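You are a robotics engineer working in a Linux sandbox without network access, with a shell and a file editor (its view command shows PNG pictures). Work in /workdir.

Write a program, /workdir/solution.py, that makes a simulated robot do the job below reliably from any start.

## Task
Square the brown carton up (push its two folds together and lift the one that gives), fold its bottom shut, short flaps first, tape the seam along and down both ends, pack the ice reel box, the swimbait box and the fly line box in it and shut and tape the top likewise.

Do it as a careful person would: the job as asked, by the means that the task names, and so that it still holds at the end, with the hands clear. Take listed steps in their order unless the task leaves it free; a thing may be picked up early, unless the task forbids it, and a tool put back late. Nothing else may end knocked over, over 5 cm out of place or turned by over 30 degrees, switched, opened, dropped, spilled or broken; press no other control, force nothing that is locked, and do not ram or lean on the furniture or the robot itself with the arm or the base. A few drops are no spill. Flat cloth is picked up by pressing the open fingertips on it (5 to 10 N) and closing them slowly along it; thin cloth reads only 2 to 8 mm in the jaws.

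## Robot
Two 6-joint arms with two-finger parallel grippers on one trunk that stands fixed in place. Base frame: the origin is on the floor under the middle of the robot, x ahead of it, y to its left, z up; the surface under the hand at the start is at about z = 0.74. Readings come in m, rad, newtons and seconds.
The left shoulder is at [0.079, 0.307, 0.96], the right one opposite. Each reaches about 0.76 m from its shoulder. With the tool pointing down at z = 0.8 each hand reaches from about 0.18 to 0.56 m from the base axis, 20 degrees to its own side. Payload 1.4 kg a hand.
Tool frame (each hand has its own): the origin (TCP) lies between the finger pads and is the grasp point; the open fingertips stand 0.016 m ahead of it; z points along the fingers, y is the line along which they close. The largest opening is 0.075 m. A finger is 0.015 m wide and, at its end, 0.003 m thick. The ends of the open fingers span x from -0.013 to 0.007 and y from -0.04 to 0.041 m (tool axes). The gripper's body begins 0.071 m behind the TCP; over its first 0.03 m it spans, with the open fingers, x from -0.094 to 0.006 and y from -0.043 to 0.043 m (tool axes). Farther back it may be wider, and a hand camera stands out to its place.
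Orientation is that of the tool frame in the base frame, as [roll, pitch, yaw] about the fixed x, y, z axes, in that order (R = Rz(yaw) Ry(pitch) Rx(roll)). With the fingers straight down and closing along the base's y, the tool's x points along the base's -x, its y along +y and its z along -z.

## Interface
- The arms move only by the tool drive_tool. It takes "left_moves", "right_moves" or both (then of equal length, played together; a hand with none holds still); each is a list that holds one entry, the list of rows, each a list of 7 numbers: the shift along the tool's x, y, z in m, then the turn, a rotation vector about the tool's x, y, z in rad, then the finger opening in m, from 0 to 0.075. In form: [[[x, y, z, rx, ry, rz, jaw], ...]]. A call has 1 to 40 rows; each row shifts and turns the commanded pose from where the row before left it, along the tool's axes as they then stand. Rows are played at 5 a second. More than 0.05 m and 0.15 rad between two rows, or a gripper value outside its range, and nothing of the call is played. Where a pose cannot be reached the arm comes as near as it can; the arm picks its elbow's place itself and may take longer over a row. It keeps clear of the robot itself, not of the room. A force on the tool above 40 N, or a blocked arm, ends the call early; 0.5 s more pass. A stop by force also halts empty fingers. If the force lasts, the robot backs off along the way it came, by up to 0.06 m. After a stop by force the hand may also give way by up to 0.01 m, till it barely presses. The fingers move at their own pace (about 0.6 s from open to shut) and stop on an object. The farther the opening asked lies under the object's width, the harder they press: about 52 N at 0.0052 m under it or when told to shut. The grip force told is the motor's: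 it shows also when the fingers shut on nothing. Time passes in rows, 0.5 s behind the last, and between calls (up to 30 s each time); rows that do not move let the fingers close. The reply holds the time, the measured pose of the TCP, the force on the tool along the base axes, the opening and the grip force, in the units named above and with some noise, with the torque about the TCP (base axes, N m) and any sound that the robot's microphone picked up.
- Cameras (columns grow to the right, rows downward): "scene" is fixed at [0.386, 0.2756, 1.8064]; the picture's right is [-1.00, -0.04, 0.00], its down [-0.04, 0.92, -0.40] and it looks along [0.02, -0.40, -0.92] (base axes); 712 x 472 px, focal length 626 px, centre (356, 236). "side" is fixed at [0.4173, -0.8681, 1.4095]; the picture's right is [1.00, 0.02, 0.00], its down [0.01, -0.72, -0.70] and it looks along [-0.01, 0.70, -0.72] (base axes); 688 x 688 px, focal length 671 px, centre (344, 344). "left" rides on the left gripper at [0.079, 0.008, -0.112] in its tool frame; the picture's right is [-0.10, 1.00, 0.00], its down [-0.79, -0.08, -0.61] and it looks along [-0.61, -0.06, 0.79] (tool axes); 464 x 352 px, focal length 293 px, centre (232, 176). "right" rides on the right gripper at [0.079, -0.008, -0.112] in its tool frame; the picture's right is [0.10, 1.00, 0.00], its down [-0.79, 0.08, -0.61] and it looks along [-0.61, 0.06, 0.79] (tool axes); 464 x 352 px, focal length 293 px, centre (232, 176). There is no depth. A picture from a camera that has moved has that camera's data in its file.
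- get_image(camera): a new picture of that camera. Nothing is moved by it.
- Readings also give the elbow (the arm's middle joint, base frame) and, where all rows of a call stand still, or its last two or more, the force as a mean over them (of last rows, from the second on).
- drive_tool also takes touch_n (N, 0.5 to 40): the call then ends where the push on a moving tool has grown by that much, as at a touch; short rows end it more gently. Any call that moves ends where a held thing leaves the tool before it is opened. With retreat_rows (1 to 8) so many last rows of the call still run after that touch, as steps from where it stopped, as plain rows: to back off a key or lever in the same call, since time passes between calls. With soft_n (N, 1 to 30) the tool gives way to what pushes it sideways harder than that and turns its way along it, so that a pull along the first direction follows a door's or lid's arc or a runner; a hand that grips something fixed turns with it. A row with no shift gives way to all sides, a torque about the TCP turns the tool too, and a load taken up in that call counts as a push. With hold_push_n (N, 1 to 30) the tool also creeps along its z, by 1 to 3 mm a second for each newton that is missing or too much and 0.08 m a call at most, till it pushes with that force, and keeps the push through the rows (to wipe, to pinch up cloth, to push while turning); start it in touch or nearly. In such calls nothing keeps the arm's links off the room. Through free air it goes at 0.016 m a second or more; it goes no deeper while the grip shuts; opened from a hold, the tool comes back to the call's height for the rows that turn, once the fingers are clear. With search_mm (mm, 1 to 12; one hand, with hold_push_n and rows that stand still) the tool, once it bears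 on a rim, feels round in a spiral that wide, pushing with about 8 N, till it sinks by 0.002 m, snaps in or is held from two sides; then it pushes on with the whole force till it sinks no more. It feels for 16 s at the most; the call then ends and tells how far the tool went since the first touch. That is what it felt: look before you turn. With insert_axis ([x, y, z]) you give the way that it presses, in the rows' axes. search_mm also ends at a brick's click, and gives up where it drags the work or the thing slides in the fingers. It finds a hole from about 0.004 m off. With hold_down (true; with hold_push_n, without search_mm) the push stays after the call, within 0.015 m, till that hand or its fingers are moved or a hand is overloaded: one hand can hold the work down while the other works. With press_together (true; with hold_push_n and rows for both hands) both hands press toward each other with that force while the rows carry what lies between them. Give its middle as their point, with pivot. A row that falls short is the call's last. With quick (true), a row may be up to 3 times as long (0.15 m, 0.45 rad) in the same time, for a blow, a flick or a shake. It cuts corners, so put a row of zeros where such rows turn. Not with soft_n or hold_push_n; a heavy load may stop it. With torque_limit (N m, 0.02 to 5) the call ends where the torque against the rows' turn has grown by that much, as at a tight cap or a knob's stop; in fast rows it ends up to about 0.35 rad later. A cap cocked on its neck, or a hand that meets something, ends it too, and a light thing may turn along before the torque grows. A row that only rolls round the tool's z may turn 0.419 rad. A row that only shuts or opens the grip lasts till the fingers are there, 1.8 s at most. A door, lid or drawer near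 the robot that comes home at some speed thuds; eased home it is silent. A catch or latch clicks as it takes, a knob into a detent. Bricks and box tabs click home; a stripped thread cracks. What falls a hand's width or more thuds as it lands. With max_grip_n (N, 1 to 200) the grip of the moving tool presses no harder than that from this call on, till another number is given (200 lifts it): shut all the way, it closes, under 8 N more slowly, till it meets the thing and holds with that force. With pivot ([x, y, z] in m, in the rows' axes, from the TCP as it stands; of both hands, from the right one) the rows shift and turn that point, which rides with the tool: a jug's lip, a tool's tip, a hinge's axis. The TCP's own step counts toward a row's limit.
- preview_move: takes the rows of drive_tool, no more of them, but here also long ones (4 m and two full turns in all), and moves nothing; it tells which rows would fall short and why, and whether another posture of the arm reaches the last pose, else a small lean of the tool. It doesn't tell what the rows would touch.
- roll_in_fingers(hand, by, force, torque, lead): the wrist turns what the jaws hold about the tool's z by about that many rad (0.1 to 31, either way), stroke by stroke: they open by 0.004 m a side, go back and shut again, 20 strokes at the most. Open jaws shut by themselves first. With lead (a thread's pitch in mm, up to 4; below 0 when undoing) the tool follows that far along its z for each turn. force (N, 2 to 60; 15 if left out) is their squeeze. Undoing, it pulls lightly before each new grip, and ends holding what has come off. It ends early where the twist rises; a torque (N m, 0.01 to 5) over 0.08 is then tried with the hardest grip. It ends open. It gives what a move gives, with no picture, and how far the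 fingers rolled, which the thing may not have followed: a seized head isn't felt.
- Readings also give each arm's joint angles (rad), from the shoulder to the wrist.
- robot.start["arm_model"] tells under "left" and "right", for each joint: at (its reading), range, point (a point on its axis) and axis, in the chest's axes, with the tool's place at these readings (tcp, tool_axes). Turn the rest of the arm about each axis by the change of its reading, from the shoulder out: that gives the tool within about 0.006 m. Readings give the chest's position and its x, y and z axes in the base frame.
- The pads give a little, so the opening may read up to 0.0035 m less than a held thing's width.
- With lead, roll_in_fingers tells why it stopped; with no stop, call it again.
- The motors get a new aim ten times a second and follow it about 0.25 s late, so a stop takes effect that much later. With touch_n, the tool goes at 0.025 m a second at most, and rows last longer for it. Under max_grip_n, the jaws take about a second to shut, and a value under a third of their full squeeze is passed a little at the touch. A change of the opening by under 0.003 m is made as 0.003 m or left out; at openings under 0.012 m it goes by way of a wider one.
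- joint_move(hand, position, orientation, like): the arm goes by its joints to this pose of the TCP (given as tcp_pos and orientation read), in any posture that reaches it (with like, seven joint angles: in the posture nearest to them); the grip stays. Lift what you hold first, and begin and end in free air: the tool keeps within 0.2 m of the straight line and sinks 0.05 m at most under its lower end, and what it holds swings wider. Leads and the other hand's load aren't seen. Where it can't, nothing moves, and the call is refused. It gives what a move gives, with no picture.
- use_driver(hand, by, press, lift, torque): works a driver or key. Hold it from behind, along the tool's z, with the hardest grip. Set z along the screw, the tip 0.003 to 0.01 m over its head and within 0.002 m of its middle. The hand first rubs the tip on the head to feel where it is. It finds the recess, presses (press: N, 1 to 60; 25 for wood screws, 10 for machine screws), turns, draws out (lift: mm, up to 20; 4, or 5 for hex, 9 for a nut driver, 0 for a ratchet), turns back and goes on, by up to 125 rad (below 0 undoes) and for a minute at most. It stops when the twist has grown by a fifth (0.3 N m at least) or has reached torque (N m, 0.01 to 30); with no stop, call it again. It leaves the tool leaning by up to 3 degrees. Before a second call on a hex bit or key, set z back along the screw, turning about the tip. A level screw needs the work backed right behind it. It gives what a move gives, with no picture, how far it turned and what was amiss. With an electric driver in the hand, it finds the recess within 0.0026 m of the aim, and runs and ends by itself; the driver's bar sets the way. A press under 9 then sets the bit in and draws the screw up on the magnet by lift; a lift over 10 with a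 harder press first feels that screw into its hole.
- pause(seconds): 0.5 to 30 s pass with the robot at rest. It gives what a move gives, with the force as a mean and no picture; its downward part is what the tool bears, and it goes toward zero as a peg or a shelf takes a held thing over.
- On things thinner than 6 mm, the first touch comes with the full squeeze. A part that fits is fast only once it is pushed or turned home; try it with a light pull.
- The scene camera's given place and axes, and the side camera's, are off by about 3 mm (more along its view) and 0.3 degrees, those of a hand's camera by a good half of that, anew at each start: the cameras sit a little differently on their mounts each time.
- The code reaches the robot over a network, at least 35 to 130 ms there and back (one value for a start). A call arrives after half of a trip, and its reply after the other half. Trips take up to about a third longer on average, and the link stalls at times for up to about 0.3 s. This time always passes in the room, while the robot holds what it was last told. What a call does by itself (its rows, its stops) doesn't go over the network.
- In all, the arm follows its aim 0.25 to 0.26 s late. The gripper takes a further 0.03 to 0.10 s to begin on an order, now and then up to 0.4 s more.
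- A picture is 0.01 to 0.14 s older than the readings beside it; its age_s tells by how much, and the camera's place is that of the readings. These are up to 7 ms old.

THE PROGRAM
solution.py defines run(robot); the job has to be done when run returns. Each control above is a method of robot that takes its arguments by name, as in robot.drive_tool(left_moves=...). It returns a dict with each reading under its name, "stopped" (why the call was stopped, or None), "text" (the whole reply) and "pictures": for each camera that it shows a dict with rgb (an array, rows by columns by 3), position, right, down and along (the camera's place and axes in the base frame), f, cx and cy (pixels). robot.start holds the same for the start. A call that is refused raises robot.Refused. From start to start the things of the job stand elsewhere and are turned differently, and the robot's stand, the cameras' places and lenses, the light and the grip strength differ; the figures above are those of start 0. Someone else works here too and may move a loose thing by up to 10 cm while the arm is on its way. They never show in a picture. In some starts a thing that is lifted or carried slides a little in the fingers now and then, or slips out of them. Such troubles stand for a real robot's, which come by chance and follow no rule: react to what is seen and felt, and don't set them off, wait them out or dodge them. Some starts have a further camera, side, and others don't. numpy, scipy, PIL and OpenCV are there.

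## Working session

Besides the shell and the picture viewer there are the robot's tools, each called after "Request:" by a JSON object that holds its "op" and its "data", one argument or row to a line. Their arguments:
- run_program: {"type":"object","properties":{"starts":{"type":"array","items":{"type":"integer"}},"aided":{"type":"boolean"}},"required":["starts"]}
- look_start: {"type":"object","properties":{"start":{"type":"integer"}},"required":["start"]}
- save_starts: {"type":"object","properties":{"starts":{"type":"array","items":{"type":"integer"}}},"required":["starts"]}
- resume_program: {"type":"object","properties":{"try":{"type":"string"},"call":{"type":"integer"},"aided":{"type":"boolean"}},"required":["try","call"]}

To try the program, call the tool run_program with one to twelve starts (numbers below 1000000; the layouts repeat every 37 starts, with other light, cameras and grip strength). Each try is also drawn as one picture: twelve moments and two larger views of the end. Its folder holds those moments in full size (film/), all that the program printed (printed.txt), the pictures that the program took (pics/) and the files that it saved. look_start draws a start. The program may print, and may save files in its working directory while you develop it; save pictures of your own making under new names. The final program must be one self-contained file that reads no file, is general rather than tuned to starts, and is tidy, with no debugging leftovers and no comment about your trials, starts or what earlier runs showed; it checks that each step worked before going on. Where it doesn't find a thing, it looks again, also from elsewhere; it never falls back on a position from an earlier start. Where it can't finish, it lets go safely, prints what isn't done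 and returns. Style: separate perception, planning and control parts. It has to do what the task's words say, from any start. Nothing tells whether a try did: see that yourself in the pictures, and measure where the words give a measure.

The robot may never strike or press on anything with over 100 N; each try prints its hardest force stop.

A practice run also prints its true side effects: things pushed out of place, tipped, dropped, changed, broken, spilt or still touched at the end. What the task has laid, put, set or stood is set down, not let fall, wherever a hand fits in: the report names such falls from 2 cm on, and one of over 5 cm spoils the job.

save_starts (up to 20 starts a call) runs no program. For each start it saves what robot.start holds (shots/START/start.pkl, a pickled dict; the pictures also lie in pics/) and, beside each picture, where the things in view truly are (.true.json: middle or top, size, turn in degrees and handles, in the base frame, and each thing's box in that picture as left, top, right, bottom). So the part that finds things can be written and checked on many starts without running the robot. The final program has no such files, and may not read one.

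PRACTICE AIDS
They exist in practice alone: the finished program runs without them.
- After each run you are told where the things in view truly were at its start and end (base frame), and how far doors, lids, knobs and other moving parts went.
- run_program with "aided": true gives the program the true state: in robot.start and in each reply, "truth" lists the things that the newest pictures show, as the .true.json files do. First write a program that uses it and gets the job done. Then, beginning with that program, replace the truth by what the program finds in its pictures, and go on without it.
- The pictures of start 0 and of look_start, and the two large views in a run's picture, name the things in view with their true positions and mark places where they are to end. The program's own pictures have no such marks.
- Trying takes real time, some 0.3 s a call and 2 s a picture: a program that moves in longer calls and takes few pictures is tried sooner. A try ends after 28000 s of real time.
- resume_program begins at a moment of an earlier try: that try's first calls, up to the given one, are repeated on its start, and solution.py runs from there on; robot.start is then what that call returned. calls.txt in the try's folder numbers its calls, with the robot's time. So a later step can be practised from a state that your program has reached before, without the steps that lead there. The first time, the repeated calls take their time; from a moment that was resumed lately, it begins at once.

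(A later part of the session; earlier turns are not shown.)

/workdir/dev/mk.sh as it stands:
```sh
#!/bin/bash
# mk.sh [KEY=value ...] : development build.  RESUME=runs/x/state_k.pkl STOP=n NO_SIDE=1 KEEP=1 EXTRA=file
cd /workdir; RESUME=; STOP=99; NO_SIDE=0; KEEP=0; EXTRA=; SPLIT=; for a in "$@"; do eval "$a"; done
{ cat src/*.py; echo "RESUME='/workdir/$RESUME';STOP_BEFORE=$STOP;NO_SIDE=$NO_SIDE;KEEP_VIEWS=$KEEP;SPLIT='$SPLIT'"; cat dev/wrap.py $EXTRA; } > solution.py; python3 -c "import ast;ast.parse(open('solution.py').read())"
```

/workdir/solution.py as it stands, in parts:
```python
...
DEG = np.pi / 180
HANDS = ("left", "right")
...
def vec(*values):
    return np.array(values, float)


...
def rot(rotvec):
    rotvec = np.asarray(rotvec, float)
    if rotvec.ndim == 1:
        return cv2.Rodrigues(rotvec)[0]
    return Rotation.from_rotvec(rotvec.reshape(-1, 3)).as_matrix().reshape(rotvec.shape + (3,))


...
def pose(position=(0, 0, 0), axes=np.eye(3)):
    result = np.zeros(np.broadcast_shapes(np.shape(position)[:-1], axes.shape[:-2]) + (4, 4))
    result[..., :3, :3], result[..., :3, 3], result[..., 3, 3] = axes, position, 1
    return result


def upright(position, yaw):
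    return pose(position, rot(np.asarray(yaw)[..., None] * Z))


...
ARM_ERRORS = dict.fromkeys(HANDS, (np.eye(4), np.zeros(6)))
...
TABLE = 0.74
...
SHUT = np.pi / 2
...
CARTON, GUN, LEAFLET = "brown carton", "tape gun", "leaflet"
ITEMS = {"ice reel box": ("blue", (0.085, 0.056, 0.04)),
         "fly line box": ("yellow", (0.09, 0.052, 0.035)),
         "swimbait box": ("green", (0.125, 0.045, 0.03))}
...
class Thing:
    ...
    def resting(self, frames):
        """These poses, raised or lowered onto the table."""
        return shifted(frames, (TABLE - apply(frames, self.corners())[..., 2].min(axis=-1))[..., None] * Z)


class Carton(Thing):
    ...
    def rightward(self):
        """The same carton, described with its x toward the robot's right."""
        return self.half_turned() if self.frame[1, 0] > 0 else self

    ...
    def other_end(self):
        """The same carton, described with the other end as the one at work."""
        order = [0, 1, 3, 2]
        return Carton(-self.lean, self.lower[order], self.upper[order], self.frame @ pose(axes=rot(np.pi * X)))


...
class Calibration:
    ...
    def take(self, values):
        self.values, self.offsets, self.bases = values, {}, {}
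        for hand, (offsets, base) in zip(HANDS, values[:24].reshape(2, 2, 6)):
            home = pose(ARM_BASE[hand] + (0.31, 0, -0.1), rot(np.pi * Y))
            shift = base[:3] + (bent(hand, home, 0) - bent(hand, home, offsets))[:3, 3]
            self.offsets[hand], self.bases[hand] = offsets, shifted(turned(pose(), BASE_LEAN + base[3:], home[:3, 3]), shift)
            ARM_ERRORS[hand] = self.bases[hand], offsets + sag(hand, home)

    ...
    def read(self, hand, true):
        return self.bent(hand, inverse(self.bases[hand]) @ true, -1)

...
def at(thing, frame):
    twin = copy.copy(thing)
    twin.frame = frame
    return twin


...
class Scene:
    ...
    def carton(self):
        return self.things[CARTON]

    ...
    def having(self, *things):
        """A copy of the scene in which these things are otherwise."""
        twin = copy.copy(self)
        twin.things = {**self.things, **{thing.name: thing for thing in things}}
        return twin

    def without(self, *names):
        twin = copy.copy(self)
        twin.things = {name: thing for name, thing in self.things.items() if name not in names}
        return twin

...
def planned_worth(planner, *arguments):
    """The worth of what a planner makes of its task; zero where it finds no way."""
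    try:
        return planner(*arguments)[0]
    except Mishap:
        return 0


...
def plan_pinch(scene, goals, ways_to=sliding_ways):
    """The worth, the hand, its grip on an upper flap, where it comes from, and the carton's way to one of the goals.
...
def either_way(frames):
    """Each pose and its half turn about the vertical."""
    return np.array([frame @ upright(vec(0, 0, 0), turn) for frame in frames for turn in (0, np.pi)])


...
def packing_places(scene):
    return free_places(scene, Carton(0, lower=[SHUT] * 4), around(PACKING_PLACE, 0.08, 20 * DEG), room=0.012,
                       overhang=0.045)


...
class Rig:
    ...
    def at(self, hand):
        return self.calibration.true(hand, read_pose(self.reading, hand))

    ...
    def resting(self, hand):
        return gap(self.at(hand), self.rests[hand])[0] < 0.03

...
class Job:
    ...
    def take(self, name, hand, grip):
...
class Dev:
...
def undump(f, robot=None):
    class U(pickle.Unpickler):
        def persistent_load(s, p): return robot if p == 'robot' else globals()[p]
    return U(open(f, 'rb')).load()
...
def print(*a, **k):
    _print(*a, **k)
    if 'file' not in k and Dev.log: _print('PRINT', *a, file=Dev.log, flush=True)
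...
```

```bash
cd /workdir && cat src/20_arm.py && ls runs | tail -20
```

```text
# ----------------------------------------------------------------------------------------------
# The arm's kinematics
# ----------------------------------------------------------------------------------------------

ARM_BASE = {"left": vec(0.06, 0.3, 0.96), "right": vec(0.06, -0.3, 0.96)}
SHOULDER_OFFSET, UPPER_ARM, FOREARM, FOREARM_BEND, WRIST_LINK = 0.02, 0.264, 0.2522, 0.2403, 0.074
WRIST_IN_TOOL = vec(-0.044, 0, -0.1663)
TIP = vec(-0.003, 0, 0.016)
JOINT_LOW = vec(-2.58, -1.535, 0.30, -1.535, -1.535, -2.059)
JOINT_HIGH = vec(2.58, 2.059, 3.054, 1.535, 1.535, 2.059)
SERVO_GIVE = 1 / vec(320, 400, 300, 15, 15, 15)
LINK_GIVE = vec(1.5, 1.7, 0.7, 8, 8, 8) / 1000
LINK_MASSES = vec(1.0, 1.0, 0.35, 0.35, 0.6)
# The pose of each arm's base and the angles of its joints, beside what the readings take them for; set by the calibration.
ARM_ERRORS = dict.fromkeys(HANDS, (np.eye(4), np.zeros(6)))


def arm_posture(hand, tool):
    """Joint angles (yaw, shoulder, elbow, wrist pitch, wrist yaw, roll) and the arm's corner points."""
    centre = apply(tool, WRIST_IN_TOOL)
    yaw = heading(centre - ARM_BASE[hand])
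    out = swung(X, Y, yaw)
    along = tool[..., :3, 2]
    pitch = np.arctan2(dot(along, out), along[..., 2]) % (2 * np.pi)
    link, axis = swung(Z, out, pitch), swung(Z, out, pitch - np.pi / 2)
    wrist_yaw = np.arctan2(dot(cross(link, along), axis), dot(link, along))
    roll = np.arctan2(dot(tool[..., :3, 1], axis), -dot(tool[..., :3, 0], axis))
    shoulder = ARM_BASE[hand] + SHOULDER_OFFSET * out
    wrist = centre - WRIST_LINK * link
    span = wrist - shoulder
    cosine = (dot(span, span) - UPPER_ARM ** 2 - FOREARM ** 2) / (2 * UPPER_ARM * FOREARM)
    bend = np.arccos(np.clip(cosine, -1, 1))
    lift = np.arctan2(dot(span, out), span[..., 2]) - np.arctan2(FOREARM * np.sin(bend),
                                                                 UPPER_ARM + FOREARM * np.cos(bend))
    elbow = shoulder + UPPER_ARM * swung(Z, out, lift)
    bend = bend + FOREARM_BEND
    joints = [yaw, lift, bend - 2 * np.maximum(cosine - 1, 0), pitch - lift - bend, wrist_yaw, roll]
    return np.stack(joints, axis=-1), (shoulder, elbow, wrist, centre)


def reach_margin(hand, tool):
    """How far the nearest joint is from its end; below zero where the pose is out of reach."""
    base, offsets = ARM_ERRORS[hand]
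    joints = arm_posture(hand, inverse(base) @ tool)[0] - offsets
    return np.minimum(joints - JOINT_LOW, JOINT_HIGH - joints).min(axis=-1)


def arm_forward(hand, joints):
    """Tool pose for these joint angles, with a point on each joint's axis and the axes."""
    yaw, lift, bend, wrist_pitch, wrist_yaw, roll = np.moveaxis(joints, -1, 0)
    out = swung(X, Y, yaw)
    across = cross(Z, out)
    pitch = lift + bend + wrist_pitch
    link, axis = swung(Z, out, pitch), swung(Z, out, pitch - np.pi / 2)
    shoulder = ARM_BASE[hand] + SHOULDER_OFFSET * out
    elbow = shoulder + UPPER_ARM * swung(Z, out, lift)
    wrist = elbow + FOREARM * swung(Z, out, lift + bend - FOREARM_BEND)
    centre = wrist + WRIST_LINK * link
    along = swung(link, cross(axis, link), wrist_yaw)
    axes = tool_axes(along, swung(-axis, cross(axis, along), roll))
    points = np.stack([shoulder - SHOULDER_OFFSET * out, shoulder, elbow, wrist, centre, centre], axis=-2)
    turns = np.stack([Z + 0 * out, across, across, across, axis, along], axis=-2)
    return placed(WRIST_IN_TOOL, axes, centre), points, turns


def joint_torques(hand, tool, force, point=TIP):
    _, points, turns = arm_forward(hand, arm_posture(hand, tool)[0])
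    return dot(cross(turns, apply(tool, point)[..., None, :] - points), np.asarray(force)[..., None, :])


def bent(hand, tool, change):
    """The tool's pose after small changes of the joint angles."""
    return arm_forward(hand, arm_posture(hand, tool)[0] + change)[0]


def pressing(hand, tool, force, point=TIP):
    """The pose to command so that the soft arm holds the tool here while its point pushes with a force."""
    return bent(hand, tool, joint_torques(hand, tool, force, point) * (SERVO_GIVE + LINK_GIVE))


def sag(hand, tool):
    """How far the arm's own weight bends each joint, unseen by the motors."""
    _, points, turns = arm_forward(hand, arm_posture(hand, tool)[0])
    shoulder, elbow, wrist, centre = np.moveaxis(points, -2, 0)[1:5]
    middles = [(shoulder + elbow) / 2, (elbow + wrist) / 2, 0.3 * wrist + 0.7 * centre, centre,
               apply(tool, (-0.044, 0, -0.09))]
    torques = sum(-9.81 * mass * cross(turns, middle[..., None, :] - points)[..., 2] * (np.arange(6) < link + 2)
                  for link, (mass, middle) in enumerate(zip(LINK_MASSES, middles)))
    return torques * LINK_GIVE


080_start4
081_start10
081_start20
081_start31
081_start7
081_start8
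081_start9
082_start7
083_start11
083_start12
083_start14
083_start15
083_start16
083_start17
083_start28
083_start34
084_start16
085_start28
086_start34
087_start34
```

```bash
cd /workdir && grep -n "squeeze_carry\|PRINT\|=====" runs/087_start34/log.txt | cut -c1-260 | head -70
```

```text
1:PRINT state 083_start34/state_8.pkl 0.0
3:[358 653s] ===== 8 turning the carton over real=1
34:[391 698s] squeeze_carry:2832 | l[0.418 0.067 0.934] e[-4. -1.  1.] 0.5d F[ 1. -0.  0.] g75 | r[ 0.457 -0.149  0.933] e[ 1. -0. -2.] 0.6d F[ 3.  0. -0.] g75 w87 b 90 90 90 90 t -0 -0 2? -1 @0.462,-0.033,0.866 y102 t90
35:[392 699s] squeeze_carry:2832 | l[0.423 0.052 0.935] e[-6.  5. -5.] 3.0d F[-2.  4.  0.] g75 f1:rw-3 | r[ 0.454 -0.134  0.934] e[ 5. -7. -8.] 2.7d F[ 1. -4. -2.] g75 f0:lw-6 w87 b 90 90 90 90 t -0 -0 2? -1 @0.462,-0.034,0.867 y102 t90
36:[393 701s] squeeze_carry:2832 | l[0.414 0.053 0.964] e[-5.  4. -7.] 2.5d F[ 0.  4. -1.] g75 f1:rw-2 | r[ 0.446 -0.134  0.963] e[  7.  -7. -10.] 3.4d F[ 3. -4. -0.] g75 f0:lw-5 w87 b 90 90 90 90 t -0 -0 2? -1 @0.463,-0.032,0.901 y102 t104
37:[394 703s] squeeze_carry:2832 | l[0.378 0.052 0.99 ] e[-6.  6. -8.] 3.7d F[ 1.  3. -1.] g75 f1:rbf+3 f1:rw-2 | r[ 0.41  -0.135  0.982] e[ 8. -7. -9.] 3.5d F[ 2. -4. -1.] g75 f0:lw-5 w87 b 90 90 90 90 t -0 -0 2? -1 @0.449,-0.027,0.942 y102 t130
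38:[395 705s] squeeze_carry:2832 | l[0.338 0.05  0.976] e[ -6.   8. -11.] 4.5d F[-0.  4. -1.] g75 f1:rbf+1 f1:rw-2 | r[ 0.375 -0.136  0.965] e[ 9. -5. -5.] 3.3d F[ 0. -4. -0.] g75 f0:lw-6 w87 b 90 90 90 90 t -0 -0 2? -1 @0.425,-0.025,0.951 y103 t153
39:[396 707s] squeeze_carry:2832 | l[0.311 0.051 0.94 ] e[ -6.   9. -11.] 4.4d F[0. 3. 1.] g75 f1:rbf+1 f1:rw-2 | r[ 0.346 -0.136  0.931] e[ 8. -5. -2.] 3.2d F[ 1. -4.  2.] g75 f0:lw-4 w87 b 90 90 90 90 t -0 -0 2? 1 @0.397,-0.024,0.924 y102 t163
40:[397 708s] squeeze_carry:2832 | l[0.297 0.05  0.906] e[ -7.   9. -10.] 4.4d F[-1.  4.  1.] g75 f1:rbf-0 f1:rw-2 | r[ 0.333 -0.137  0.895] e[ 8. -5. -2.] 3.1d F[ 2. -3.  1.] g75 f0:lw-5 w87 b 90 90 90 90 t -0 -0 2? 2 @0.380,-0.025,0.899 y103 t178
41:[398 710s] squeeze_carry:2832 | l[0.296 0.063 0.905] e[-3. -4.  3.] 0.8d F[-0. -1. -1.] g75 | r[ 0.339 -0.15   0.893] e[ 1. -0. -1.] 0.3d F[-1.  1.  0.] g75 w87 b 90 90 90 90 t -0 -0 2? 1 @0.377,-0.025,0.895 y104 t180
42:[399 712s] squeeze_carry:2832 | l[0.278 0.079 0.924] e[-2. -3.  3.] 0.7d F[ 0. -2.  1.] g75 | r[ 0.328 -0.176  0.902] e[ 2.  0. -1.] 0.1d F[ 1.  0. -1.] g75 w87 b 90 90 90 90 t -0 -0 2? 1 @0.377,-0.025,0.895 y104 t180
56:[415 729s] squeeze_carry:2832 | l[0.417 0.104 0.918] e[-0.  1.  3.] 0.7d F[-0.  0.  1.] g75 | r[ 0.46  -0.121  0.912] e[ 1. -0. -2.] 0.3d F[ 2.  0. -0.] g75 w87 b 90 90 90 90 t -0 -0 1 1 @0.377,-0.025,0.895 y104 t180
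57:[416 730s] squeeze_carry:2832 | l[0.421 0.089 0.92 ] e[-2.  5. -1.] 1.3d F[-2.  4. -0.] g75 f1:rtf-4 | r[ 0.455 -0.105  0.915] e[ 4. -5. -6.] 2.0d F[-0. -4. -0.] g75 f1:ltf-3 w87 b 90 90 90 90 t 1 2 1 1 @0.377,-0.022,0.895 y104 t180
58:[417 732s] squeeze_carry:2832 | l[0.416 0.09  0.948] e[-1.  4. -3.] 1.4d F[ 1.  4. -0.] g75 f1:rtf-3 | r[ 0.447 -0.104  0.943] e[ 4. -5. -7.] 2.2d F[ 3. -4. -1.] g75 f1:ltf-4 w87 b 90 90 90 90 t 1 3 1 1 @0.370,-0.020,0.904 y103 t163
59:[418 734s] squeeze_carry:2832 | l[0.386 0.086 0.974] e[-1.  1.  2.] 1.2d F[ 2. -0.  1.] g75 | r[ 0.411 -0.101  0.961] e[ 1. -0. -2.] 0.4d F[ 1. -0. -0.] g75 w87 b 90 90 90 90 t 2 1 1 1 @0.411,-0.001,0.895 y102 t180
60:[419 736s] squeeze_carry:2832 | l[0.352 0.086 0.963] e[-2.  2.  2.] 1.1d F[1. 1. 0.] g75 | r[ 0.378 -0.102  0.944] e[ 1. -1. -2.] 0.5d F[2. 0. 1.] g75 w87 b 90 90 90 90 t 2 1 1 1 @0.411,-0.001,0.895 y102 t180
61:[420 738s] squeeze_carry:2832 | l[0.335 0.091 0.932] e[-0.  1.  2.] 0.6d F[ 0. -0.  0.] g75 | r[ 0.36  -0.094  0.92 ] e[5. 1. 6.] 2.6d F[-0. -2.  4.] g75 w87 b 90 90 90 90 t 2 1 1 1 @0.413,0.002,0.895 y102 t180
62:[421 739s] squeeze_carry:2832 | l[0.33  0.096 0.901] e[1. 3. 3.] 0.4d F[ 0. -1.  2.] g75 f1:rbf+1 f1:rw+0 | r[ 0.365 -0.087  0.911] e[16.  5. 30.] 10.8d F[-3. -5. 13.] g74 f4:fbf-1 f4:lw+3 w87 b 90 90 90 90 t 2 1 1 1 @0.420,0.011,0.895 y103 t180
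63:[422 740s] squeeze_carry:2832 | l[0.329 0.115 0.892] e[1. 0. 3.] 0.3d F[ 1. -0. -0.] g75 | r[ 0.369 -0.101  0.91 ] e[10. 10. 34.] 11.8d F[-3.  0. 14.] g74 f4:fbf+2 f4:lw+1 w87 b 90 90 90 90 t 2 1 1 1 @0.423,0.000,0.902 y103 t176
64:[423 742s] squeeze_carry:2832 | l[0.313 0.135 0.906] e[2. 0. 3.] 0.3d F[ 1. -0.  0.] g75 | r[ 0.349 -0.137  0.888] e[ 3. -0.  1.] 0.4d F[ 0.  0. -1.] g75 w88 b 90 90 90 90 t 1 1 1 1 @0.421,0.010,0.895 y103 t180
84:[449 770s] squeeze_carry:2832 | l[0.414 0.091 0.918] e[-1.  0.  4.] 0.6d F[-1.  0.  0.] g75 | r[ 0.438 -0.127  0.911] e[ 1. -2. -0.] 0.4d F[ 1. -0.  0.] g75 w88 b 90 90 90 90 t 1 1 1 1 @0.361,-0.031,0.895 y98 t180
85:[450 771s] squeeze_carry:2832 | l[0.417 0.077 0.92 ] e[-1.  5. -1.] 1.6d F[-2.  2. -0.] g75 f1:rtf-3 | r[ 0.436 -0.11   0.912] e[ 3. -8. -6.] 2.3d F[-2. -2. -0.] g75 f1:ltf-3 w88 b 90 90 90 90 t 1 2 1 1 @0.361,-0.029,0.896 y98 t180
86:[451 773s] squeeze_carry:2832 | l[0.415 0.08  0.946] e[-1.  5. -5.] 1.6d F[-0.  3. -2.] g75 f1:rtf-3 | r[ 0.43  -0.106  0.94 ] e[ 3. -7. -7.] 2.5d F[ 3. -3. -0.] g75 f1:ltf-4 w88 b 90 90 90 90 t 2 2 1 1 @0.357,-0.025,0.905 y97 t165
87:[452 775s] squeeze_carry:2832 | l[0.391 0.087 0.968] e[-1.  6. -4.] 1.5d F[1. 3. 0.] g75 f1:rtf-3 | r[ 0.402 -0.1    0.959] e[ 2. -7. -6.] 2.2d F[ 0. -3. -1.] g75 f1:ltf-4 w88 b 90 90 90 90 t 2 2 1 1 @0.352,-0.014,0.899 y94 t140
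88:[453 777s] squeeze_carry:2832 | l[0.367 0.095 0.958] e[ 1.  5. -1.] 1.7d F[1. 4. 1.] g75 f1:rtf-3 | r[ 0.374 -0.092  0.944] e[ 3. -8. -7.] 3.0d F[ 1. -4.  0.] g75 f1:ltf-3 w88 b 90 90 90 90 t 2 2 1 1 @0.339,-0.004,0.895 y93 t143
89:[454 779s] squeeze_carry:2832 | l[0.358 0.111 0.925] e[ 4.  7. -2.] 2.5d F[-0.  5.  2.] g75 f1:rw-2 f0:rtf-3 | r[ 0.37  -0.077  0.926] e[14. -8.  6.] 4.7d F[ 1. -5.  3.] g75 f1:lw-2 f1:ltf-3 w88 b 90 90 90 90 t 2 1 1 1 @0.337,0.009,0.894 y94 t143
90:[455 780s] squeeze_carry:2832 | l[0.356 0.118 0.893] e[ 5.  7. -3.] 2.8d F[-0.  5.  1.] g75 f0:rw-3 | r[ 0.374 -0.068  0.906] e[23. -7. 17.] 7.1d F[ -0. -10.  10.] g75 f0:lw-6 f0:ltf+0 w88 b 90 90 90 90 t 1 1 1 1 @0.348,0.017,0.898 y93 t148
91:[456 782s] squeeze_carry:2832 | l[0.355 0.13  0.891] e[-1. -1.  3.] 0.8d F[ 0. -1. -1.] g75 | r[ 0.365 -0.075  0.9  ] e[12. 11. 21.] 5.4d F[-0.  1.  6.] g75 f1:lw+1 w88 b 90 90 90 90 t 1 1 1 1 @0.337,0.017,0.895 y93 t144
92:[457 783s] squeeze_carry:2832 | l[0.344 0.155 0.905] e[1. 1. 2.] 0.2d F[ 1.  0. -0.] g75 | r[ 0.336 -0.104  0.897] e[1. 1. 0.] 0.3d F[0. 1. 0.] g75 w88 b 90 90 90 90 t 1 1 1 1 @0.345,0.022,0.792 y88 t90
102:PRINT end call 466 t=790 real=177 w88 b 90? 90 90 90 t 1 1 1 1 @0.345,0.022,0.792 y88 t90
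```

```bash
cd /workdir && for r in 081_start10 081_start20 081_start31 081_start7 081_start8 081_start9 083_start11 083_start12 083_start14 083_start15 083_start17 083_start28 083_start34; do echo == $r; awk '/===== 8/{f=1} /===== 9/{f=0} f' runs/$r/log.txt | grep "squeeze_carry\|PRINT" | sed 's/ b .* @/ @/' | cut -c1-220; done
```

```text
== 081_start10
[366 658s] squeeze_carry:2751 | l[0.232 0.058 0.918] e[-2.  1. -1.] 1.2d F[ 1.  1. -1.] g75 | r[ 0.3   -0.186  0.9  ] e[ 0.  0. -3.] 0.1d F[-1.  0. -0.] g75 w88 @0.339,-0.031,0.895 y107 t180
[382 685s] squeeze_carry:2751 | l[0.351 0.177 0.901] e[ 2.  1. -3.] 0.5d F[-0. -0. -0.] g75 | r[ 0.344 -0.072  0.896] e[5. 5. 8.] 2.9d F[2. 0. 0.] g75 w89 @0.359,0.037,0.895 y85 t180
[411 722s] squeeze_carry:2751 | l[0.344 0.154 0.902] e[ 1. -1. -1.] 0.6d F[1. 0. 0.] g75 | r[ 0.337 -0.1    0.898] e[1. 3. 1.] 0.9d F[2. 2. 0.] g75 w88 @0.362,0.020,0.792 y92 t90
== 081_start20
== 081_start31
[354 620s] squeeze_carry:2751 | l[0.229 0.058 0.92 ] e[-4. -1.  1.] 0.7d F[ 0.  0. -1.] g75 | r[ 0.301 -0.19   0.901] e[ 0. -1. -1.] 0.6d F[ 1.  1. -0.] g75 w87 @0.336,-0.034,0.895 y108 t180
[371 647s] squeeze_carry:2751 | l[0.315 0.134 0.905] e[3. 2. 1.] 0.7d F[ 1. -1.  0.] g75 | r[ 0.347 -0.133  0.886] e[-1.  1. -1.] 0.5d F[2. 0. 0.] g75 w87 @0.340,0.006,0.792 y95 t90
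== 081_start7
== 081_start8
[391 674s] squeeze_carry:2751 | l[0.291 0.068 0.921] e[ 1. -0.  1.] 0.6d F[ 1. -1. -1.] g75 | r[ 0.313 -0.187  0.904] e[2. 1. 1.] 0.3d F[-1.  0. -0.] g75 w87 @0.378,-0.046,0.895 y97 t180
[407 697s] squeeze_carry:2751 | l[0.344 0.142 0.904] e[ 3. -0.  0.] 0.4d F[ 0. -0. -0.] g75 | r[ 0.355 -0.127  0.89 ] e[ 3. -0.  2.] 0.5d F[ 1.  0. -1.] g75 w87 @0.360,0.011,0.792 y92 t90
== 081_start9
[458 766s] squeeze_carry:2751 | l[0.232 0.06  0.918] e[ 1. -0. -2.] 0.4d F[ 1. -0. -1.] g75 | r[ 0.298 -0.182  0.902] e[ 1.  1. -2.] 0.6d F[-0.  1. -1.] g74 w87 @0.339,-0.031,0.895 y108 t180
[474 792s] squeeze_carry:2751 | l[0.347 0.145 0.916] e[ 1.  2. -3.] 1.4d F[-0. -1. -0.] g75 | r[ 0.344 -0.119  0.888] e[2. 2. 0.] 0.5d F[ 1.  0. -1.] g74 w87 @0.442,0.023,0.895 y106 t180
[502 830s] squeeze_carry:2751 | l[0.338 0.144 0.904] e[-2. -2.  0.] 0.8d F[-1. -1. -1.] g74 | r[ 0.353 -0.127  0.887] e[ 0.  1. -0.] 0.5d F[ 1.  0. -1.] g75 w87 @0.361,0.014,0.792 y90 t90
== 083_start11
[327 616s] squeeze_carry:2783 | l[0.233 0.057 0.919] e[-1. -1. -2.] 0.4d F[ 1. -0. -1.] g75 | r[ 0.298 -0.185  0.903] e[-1. -0. -1.] 0.7d F[-0. -0.  0.] g75 w87 @0.337,-0.034,0.895 y108 t180
[343 642s] squeeze_carry:2783 | l[0.35  0.163 0.904] e[-1.  0.  0.] 0.3d F[-0.  0. -0.] g75 | r[ 0.34  -0.089  0.89 ] e[-0.  2.  2.] 0.4d F[ 1.  1. -1.] g75 w87 @0.434,0.027,0.895 y94 t180
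[370 680s] squeeze_carry:2783 | l[0.343 0.154 0.903] e[-0.  1. -0.] 0.5d F[ 2. -1.  0.] g75 | r[ 0.338 -0.11   0.898] e[1. 0. 2.] 0.5d F[ 1.  1. -1.] g75 w87 @0.352,0.019,0.792 y91 t90
== 083_start12
[396 690s] squeeze_carry:2783 | l[0.283 0.083 0.922] e[3. 0. 2.] 0.4d F[0. 0. 0.] g75 | r[ 0.327 -0.171  0.902] e[ 1. -1. -1.] 0.5d F[-0.  0. -1.] g75 w87 @0.383,-0.024,0.895 y102 t180
[412 712s] squeeze_carry:2783 | l[0.314 0.133 0.905] e[4. 1. 1.] 0.4d F[ 1. -1.  0.] g75 | r[ 0.347 -0.14   0.887] e[ 2. -0. -0.] 0.5d F[ 1.  0. -1.] g75 w88 @0.403,0.002,0.895 y103 t180
[439 751s] squeeze_carry:2783 | l[0.314 0.133 0.905] e[4. 2. 1.] 0.4d F[ 1. -1.  0.] g75 | r[ 0.348 -0.136  0.886] e[ 2. -1. -1.] 0.6d F[ 2.  0. -1.] g75 w88 @0.345,0.008,0.792 y92 t90
== 083_start14
[343 623s] squeeze_carry:2783 | l[0.231 0.059 0.922] e[-0. -1.  2.] 0.2d F[ 2.  1. -0.] g75 | r[ 0.3   -0.19   0.901] e[ 1. -2. -3.] 0.5d F[-0.  0. -1.] g75 w87 @0.337,-0.033,0.895 y108 t180
[359 649s] squeeze_carry:2783 | l[0.351 0.176 0.902] e[ 1.  2. -1.] 0.9d F[ 0. -0. -1.] g75 | r[ 0.341 -0.079  0.887] e[ 2. -1. -0.] 0.3d F[-0.  1. -1.] g75 w87 @0.364,0.039,0.792 y91 t90
== 083_start15
[372 654s] squeeze_carry:2783 | l[0.24  0.063 0.925] e[-1. -1. -2.] 0.5d F[ 0.  0. -1.] g75 | r[ 0.298 -0.176  0.902] e[ 2.  1. -2.] 0.4d F[ 0.  1. -1.] g75 w87 @0.339,-0.032,0.895 y108 t180
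[388 679s] squeeze_carry:2783 | l[0.341 0.143 0.904] e[ 1. -2.  0.] 0.2d F[ 2. -0. -1.] g75 | r[ 0.353 -0.107  0.888] e[ 2.  2. -0.] 0.3d F[ 0. -0. -1.] g75 w87 @0.365,0.007,0.792 y93 t90
== 083_start17
[357 647s] squeeze_carry:2783 | l[0.231 0.058 0.921] e[-1. -2.  1.] 1.0d F[ 0.  1. -1.] g75 | r[ 0.302 -0.187  0.901] e[ 1.  1. -2.] 0.4d F[ 0.  1. -0.] g75 w87 @0.337,-0.032,0.895 y109 t180
[373 673s] squeeze_carry:2783 | l[0.352 0.173 0.902] e[-0. -0. -2.] 1.1d F[ 0. -0. -0.] g75 | r[ 0.343 -0.078  0.887] e[ 2.  2. -0.] 0.5d F[ 1. -0. -1.] g75 w87 @0.364,0.037,0.792 y91 t90
== 083_start28
[560 1013s] squeeze_carry:2783 | l[0.269 0.089 0.926] e[ 3. -3. -1.] 0.8d F[ 0. -0. -0.] g74 | r[ 0.287 -0.168  0.912] e[ 1.  1. -0.] 0.2d F[-0.  0. -1.] g74 w87 @0.310,-0.039,0.895 y96 t180
[576 1035s] squeeze_carry:2783 | l[0.342 0.14  0.904] e[ 1. -3.  1.] 0.3d F[ 2. -1. -0.] g74 | r[ 0.358 -0.123  0.904] e[-1.  7.  8.] 2.8d F[-1.  1.  3.] g74 f0:ftf-1 w88 @0.310,0.003,0.876 y90 t128
== 083_start34
[418 734s] squeeze_carry:2783 | l[0.287 0.092 0.928] e[ 1. -1.  2.] 0.5d F[ 1. -1.  0.] g75 | r[ 0.328 -0.177  0.903] e[ 2. -1. -0.] 0.6d F[ 0.  1. -0.] g75 w87 @0.411,-0.026,0.895 y104 t180
[445 769s] squeeze_carry:2783 | l[0.334 0.15  0.904] e[ 1. -2.  0.] 0.4d F[ 0. -0. -1.] g75 | r[ 0.328 -0.105  0.898] e[2. 0. 1.] 0.5d F[ 1.  1. -1.] g75 w87 @0.344,0.017,0.792 y90 t90
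```

```bash
cd /workdir && cat src/40_scene.py | sed -n 1,151p && cat dev/scenes.py && sed -n '/^class Carton/,/^def /p' src/22_shapes.py
```

```text
# ----------------------------------------------------------------------------------------------
# Planning: the scene, and the rating of moves. A worth is the least margin of any joint, in rad,
# or the least clearance, with a centimetre counted as a quarter of a radian
# ----------------------------------------------------------------------------------------------

AMPLE, PER_METRE, LEAST = 0.4, 25, 0.04


class Mishap(Exception):
    """A step has gone wrong; it may be tried again."""


class Moved(Mishap):
    """A thing has turned out to be elsewhere."""


class NoWay(Mishap):
    """The arms cannot do a step with the things where they are."""


class Stuck(Exception):
    """A step cannot be done."""


class Scene:
    """What is known of the table and of the things on it."""

    def __init__(self):
        self.things, self.table = {}, None

    @property
    def carton(self):
        return self.things[CARTON]

    def put(self, thing):
        self.things[thing.name] = thing

    def having(self, *things):
        """A copy of the scene in which these things are otherwise."""
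        twin = copy.copy(self)
        twin.things = {**self.things, **{thing.name: thing for thing in things}}
        return twin

    def without(self, *names):
        twin = copy.copy(self)
        twin.things = {name: thing for name, thing in self.things.items() if name not in names}
        return twin

    def blocks(self, *but):
        """The things as obstacles, a carton as its hull."""
        groups = [[thing.hull()] if name == CARTON else thing.blocks(0.008 * (name == LEAFLET))
                  for name, thing in self.things.items() if name not in but]
        return sum(groups, [])

    def hiding(self, name):
        """What may hide a thing from a camera."""
        return TRUNK + PLINTHS + [block for other, thing in self.things.items() if other != name
                                  for block in thing.blocks()]

    def inland(self, points):
        """How far points lie within the table's edges."""
        return -(points[..., :2] @ self.table[:, :2].T + self.table[:, 2]).max(axis=-1)


def attitudes(tilts, step=20):
    """Tool orientations with the fingers leaning by these angles from straight down, every way round."""
    tilt, azimuth, roll = grid(np.array(tilts) * DEG, *[np.arange(0, 360, step) * DEG] * 2)
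    along, level = swung(-Z, swung(X, Y, azimuth), tilt), swung(Y, -X, azimuth)
    return tool_axes(along, swung(level, cross(along, level), roll))[(tilt > 0) | (azimuth == 0)]


def worth(hand, tools, opening, blocks, load=None, slack=0.0, score=None):
    """The worth of each candidate; tools are stacked by moment, then by candidate. Slack adds to the clearance."""
    tools = np.asarray(tools)
    reach = reach_margin(hand, tools).min(axis=0)
    score = np.minimum(reach - 0.6 * np.maximum(reach - AMPLE / 2, 0), AMPLE if score is None else score)
    for moment in tools:
        keep = np.flatnonzero(score > 0)
        for part in np.array_split(keep, len(keep) // 500 + 1) if len(keep) else ():
            balls = arm_balls(hand, moment[part], opening, load)
            room = np.minimum(clearance(balls, blocks) + slack, own_room(balls) / 2)
            score[part] = np.minimum(score[part], PER_METRE * room)
    return score


def best(score, what):
    index = np.unravel_index(np.argmax(score), np.shape(score))
    if np.asarray(score)[index] < LEAST:
        raise NoWay("the arms find no way to " + what)
    return index if len(index) > 1 else index[0]


def some(places, what):
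    if not len(places):
        raise NoWay("there is no place " + what)
    return places


def best_plan(planner, choices):
    """The best plan that a planner makes for any of these choices. A plan begins with its worth."""
    plans, failure = [], None
    for choice in choices:
        try:
            plans.append(planner(choice))
        except Mishap as mishap:
            failure = mishap
    if not plans:
        raise failure
    return max(plans, key=lambda plan: plan[0])


def planned_worth(planner, *arguments):
    """The worth of what a planner makes of its task; zero where it finds no way."""
    try:
        return planner(*arguments)[0]
    except Mishap:
        return 0


def apart(first, second):
    """The worth of the gap between the two arms."""
    return 5 * (spacing(first[..., 1::2, :], second[..., 1::2, :]) - 0.025)


def best_pair(tools, scores, openings, what, count=40):
    """For each hand the index of its candidate, so that both are good and the arms stay apart."""
    picks, balls = {}, {}
    for hand in HANDS:
        order = np.argsort(-scores[hand])[:max(np.sum(scores[hand] > scores[hand].max() / 2), 1)]
        picks[hand] = order[np.unique(np.int32(np.linspace(0, 1, count) ** 2 * (len(order) - 1)))]
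        balls[hand] = arm_balls(hand, np.asarray(tools[hand])[:, picks[hand]], openings[hand])
    gaps = np.min([apart(left[:, None], right) for left, right in zip(*balls.values())], axis=0)
    left, right = (scores[hand][picks[hand]] for hand in HANDS)
    score = np.minimum(np.minimum.outer(left, right), gaps) + 0.02 * np.add.outer(left, right)
    return {hand: picks[hand][index] for hand, index in zip(HANDS, best(score, what))}, score.max()


class Stroke:
    """Tool poses in turn, each with the force that a point of the tool is to push with there."""

    def __init__(self, hand, tools, forces=(0, 0, 0), points=TIP):
        self.hand, self.tools = hand, np.asarray(tools)
        self.forces, self.points = (np.broadcast_to(values, (len(tools), 3)) for values in (forces, points))

    def moved(self, shift):
        return Stroke(self.hand, shift @ self.tools, self.forces @ shift[:3, :3].T, self.points)

    def aims(self):
        return [pressing(self.hand, *moment) for moment in zip(self.tools, self.forces, self.points)]


"""library: scene_of(K) = the true scene of a layout, with the program's source loaded"""
import sys;_a=sys.argv;sys.argv=['x']
_s=open('/workdir/dev/dryrun.py').read();exec(_s[:_s.index("exec(open('/workdir/dev/dry_extra")]);sys.argv=_a
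def scene_of(k):
    global K;K=k;job=Job(Fake(k));job.rig.rest=lambda *a:None;survey(job.lookout);return job.scene
class Carton(Thing):
    """Four walls that may lean, with flaps at both ends; their angles are in the order of SIDES."""

    def __init__(self, lean=FLAT - SHUT, upper=(0, 0, 0, 0), lower=(0, 0, 0, 0), frame=None):
        self.lean, self.upper, self.lower = lean, vec(*upper), vec(*lower)
        hinge = -INSIDE[1] / 2 * Y
        skew = INSIDE[1] * (swung(Y, -X, lean) - Y)
        self.seats = [shifted(turned(pose(), lean * Z, hinge + side * INSIDE[0] / 2), -skew / 2) if side[0]
                      else pose(skew * side[1] / 2) for side in SIDES]
        solids = [moved(seat, [wall(side), flap(side, high), flap(side, low, -1)])
                  for seat, side, high, low in zip(self.seats, SIDES, upper, lower)]
        super().__init__(CARTON, {"card": sum(solids, [])}, sum(solids, []))
        self.frame = frame

    def changed(self, **changes):
        return Carton(**{"lean": self.lean, "upper": self.upper, "lower": self.lower, "frame": self.frame, **changes})

    def folded(self, flaps, angle):
        return self.changed(upper=np.where(np.isin(range(4), flaps), angle, self.upper))

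    def seat(self, index):
        """The frame in which one wall and its flaps lie as they would in a square carton."""
        return self.frame @ self.seats[index]

    def without_flap(self, index):
        return [block for k, block in enumerate(self.blocks()) if k != 3 * index + 1]

    def hull(self):
        low, high = self.corners().min(axis=0), self.corners().max(axis=0)
        return Block(self.frame @ pose((low + high) / 2), high - low)

    def place(self):
        """Where the lower wall of a lying carton is."""
        return self.frame @ inverse(lying(pose(), self.lean + SHUT))

    def is_flat(self):
        return self.lean < 2 * FLAT - SHUT

    def stands(self):
        return self.frame[2, 2] > 0.7

    def half_turned(self):
        """The same carton, described with its x and y reversed."""
        order = [1, 0, 3, 2]
        return Carton(self.lean, self.upper[order], self.lower[order], self.frame @ pose(axes=rot(np.pi * Z)))

    def rightward(self):
        """The same carton, described with its x toward the robot's right."""
        return self.half_turned() if self.frame[1, 0] > 0 else self

    def like(self, frame):
        """The same carton, described so that it rests as at this pose and is turned least from it."""
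        return min(self, self.half_turned(), key=lambda twin: gap(twin.frame, frame)[1] - 4 * twin.frame[2, :3] @ frame[2, :3])

    def other_end(self):
        """The same carton, described with the other end as the one at work."""
        order = [0, 1, 3, 2]
        return Carton(-self.lean, self.lower[order], self.upper[order], self.frame @ pose(axes=rot(np.pi * X)))


def opening_stages(place):
```

```bash
cd /workdir && bash dev/mk.sh && cat > dev/st29.py <<'EOF'
exec(open('/workdir/solution.py').read()); Dev.log=open('/dev/null','w')
job=undump('/workdir/runs/083_start34/state_8.pkl')[0]; job.rig.calibration.take(job.rig.calibration.values)
for h in HANDS: ARM_ERRORS[h]=(np.eye(4),np.zeros(6))
scene=job.scene.without(*ITEMS,LEAFLET); c=scene.carton.rightward().other_end(); print(c.frame, c.upper/DEG, c.lower/DEG)
import sys
def P(x,y,yaw,q): return c.resting(upright(vec(x,y,TABLE),yaw*DEG)@pose(axes=rot(q*SHUT*X)))
if sys.argv[1]=='roll':
  for yaw0,yaw1 in ((-80,-80),(-90,-90),(-80,-65)):
    print('yaw',yaw0,yaw1)
    for x0 in (.33,.37,.41,.45):
      row=[]
      for x1 in (.36,.40,.44,.48,.52):
        s=scene.having(at(c,P(x0,-.04,yaw0,2)))
        row.append(planned_worth(plan_squeeze,s,[P(x1,0.0,yaw1,1)]))
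      print(x0,np.round(row,2),flush=True)
else:
  places=packing_places(scene)
  for yaw in (-60,-75,-90,-105,-120):
    print('yaw',yaw)
    for y in (-.08,0,.08):
      row=[]
      for x in (.38,.42,.46,.50):
        s=scene.having(at(c,P(x,y,yaw,1)))
        goals=either_way(np.concatenate([places[:1]]))
        try: p=plan_pinch(s,[s.carton.resting(g) for g in goals],swinging_ways); row.append(f'{p[0]:.2f}{p[1][0]}')
        except Mishap: row.append('  -  ')
      print(y,row,flush=True)
EOF
(timeout 550 python3 dev/st29.py roll > /tmp/a.txt 2>&1 &) ; timeout 550 python3 dev/st29.py up > /tmp/b.txt 2>&1; sleep 20; cat /tmp/a.txt /tmp/b.txt
```

```text
[[ 0.797 -0.604 -0.     0.416]
 [-0.604 -0.797 -0.    -0.194]
 [ 0.     0.    -1.     0.867]
 [ 0.     0.     0.     1.   ]] [0. 0. 0. 0.] [90. 90. 90. 90.]
yaw -80 -80
0.33 [0 0 0 0 0]
0.37 [0.27 0.24 0.18 0.18 0.04]
0.41 [0.3  0.26 0.26 0.22 0.18]
0.45 [0.32 0.32 0.3  0.26 0.26]
yaw -90 -90
0.33 [0.06 0.   0.   0.   0.  ]
0.37 [0.17 0.09 0.08 0.08 0.08]
0.41 [0.31 0.27 0.26 0.25 0.14]
0.45 [0.32 0.3  0.3  0.25 0.23]
yaw -80 -65
0.33 [0 0 0 0 0]
0.37 [0.18 0.15 0.05 0.   0.  ]
0.41 [0.24 0.21 0.13 0.   0.  ]
0.45 [0.28 0.26 0.22 0.19 0.04]
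[[ 0.797 -0.604 -0.     0.416]
 [-0.604 -0.797 -0.    -0.194]
 [ 0.     0.    -1.     0.867]
 [ 0.     0.     0.     1.   ]] [0. 0. 0. 0.] [90. 90. 90. 90.]
yaw -60
-0.08 ['  -  ', '  -  ', '  -  ', '0.05l']
0 ['  -  ', '  -  ', '  -  ', '0.05l']
0.08 ['  -  ', '  -  ', '  -  ', '0.20l']
yaw -75
-0.08 ['  -  ', '  -  ', '  -  ', '0.07l']
0 ['  -  ', '  -  ', '0.20l', '0.22l']
0.08 ['  -  ', '  -  ', '0.20l', '0.22l']
yaw -90
-0.08 ['  -  ', '0.05r', '  -  ', '0.21l']
0 ['  -  ', '0.09r', '  -  ', '0.21l']
0.08 ['  -  ', '0.09r', '0.10r', '0.21l']
yaw -105
-0.08 ['  -  ', '0.24r', '0.22r', '0.21l']
0 ['  -  ', '0.15r', '0.17r', '0.11l']
0.08 ['  -  ', '  -  ', '0.23r', '0.21r']
yaw -120
-0.08 ['0.15r', '0.23r', '0.18l', '0.27r']
0 ['  -  ', '  -  ', '0.15r', '0.31r']
0.08 ['  -  ', '  -  ', '0.15r', '0.24r']
```

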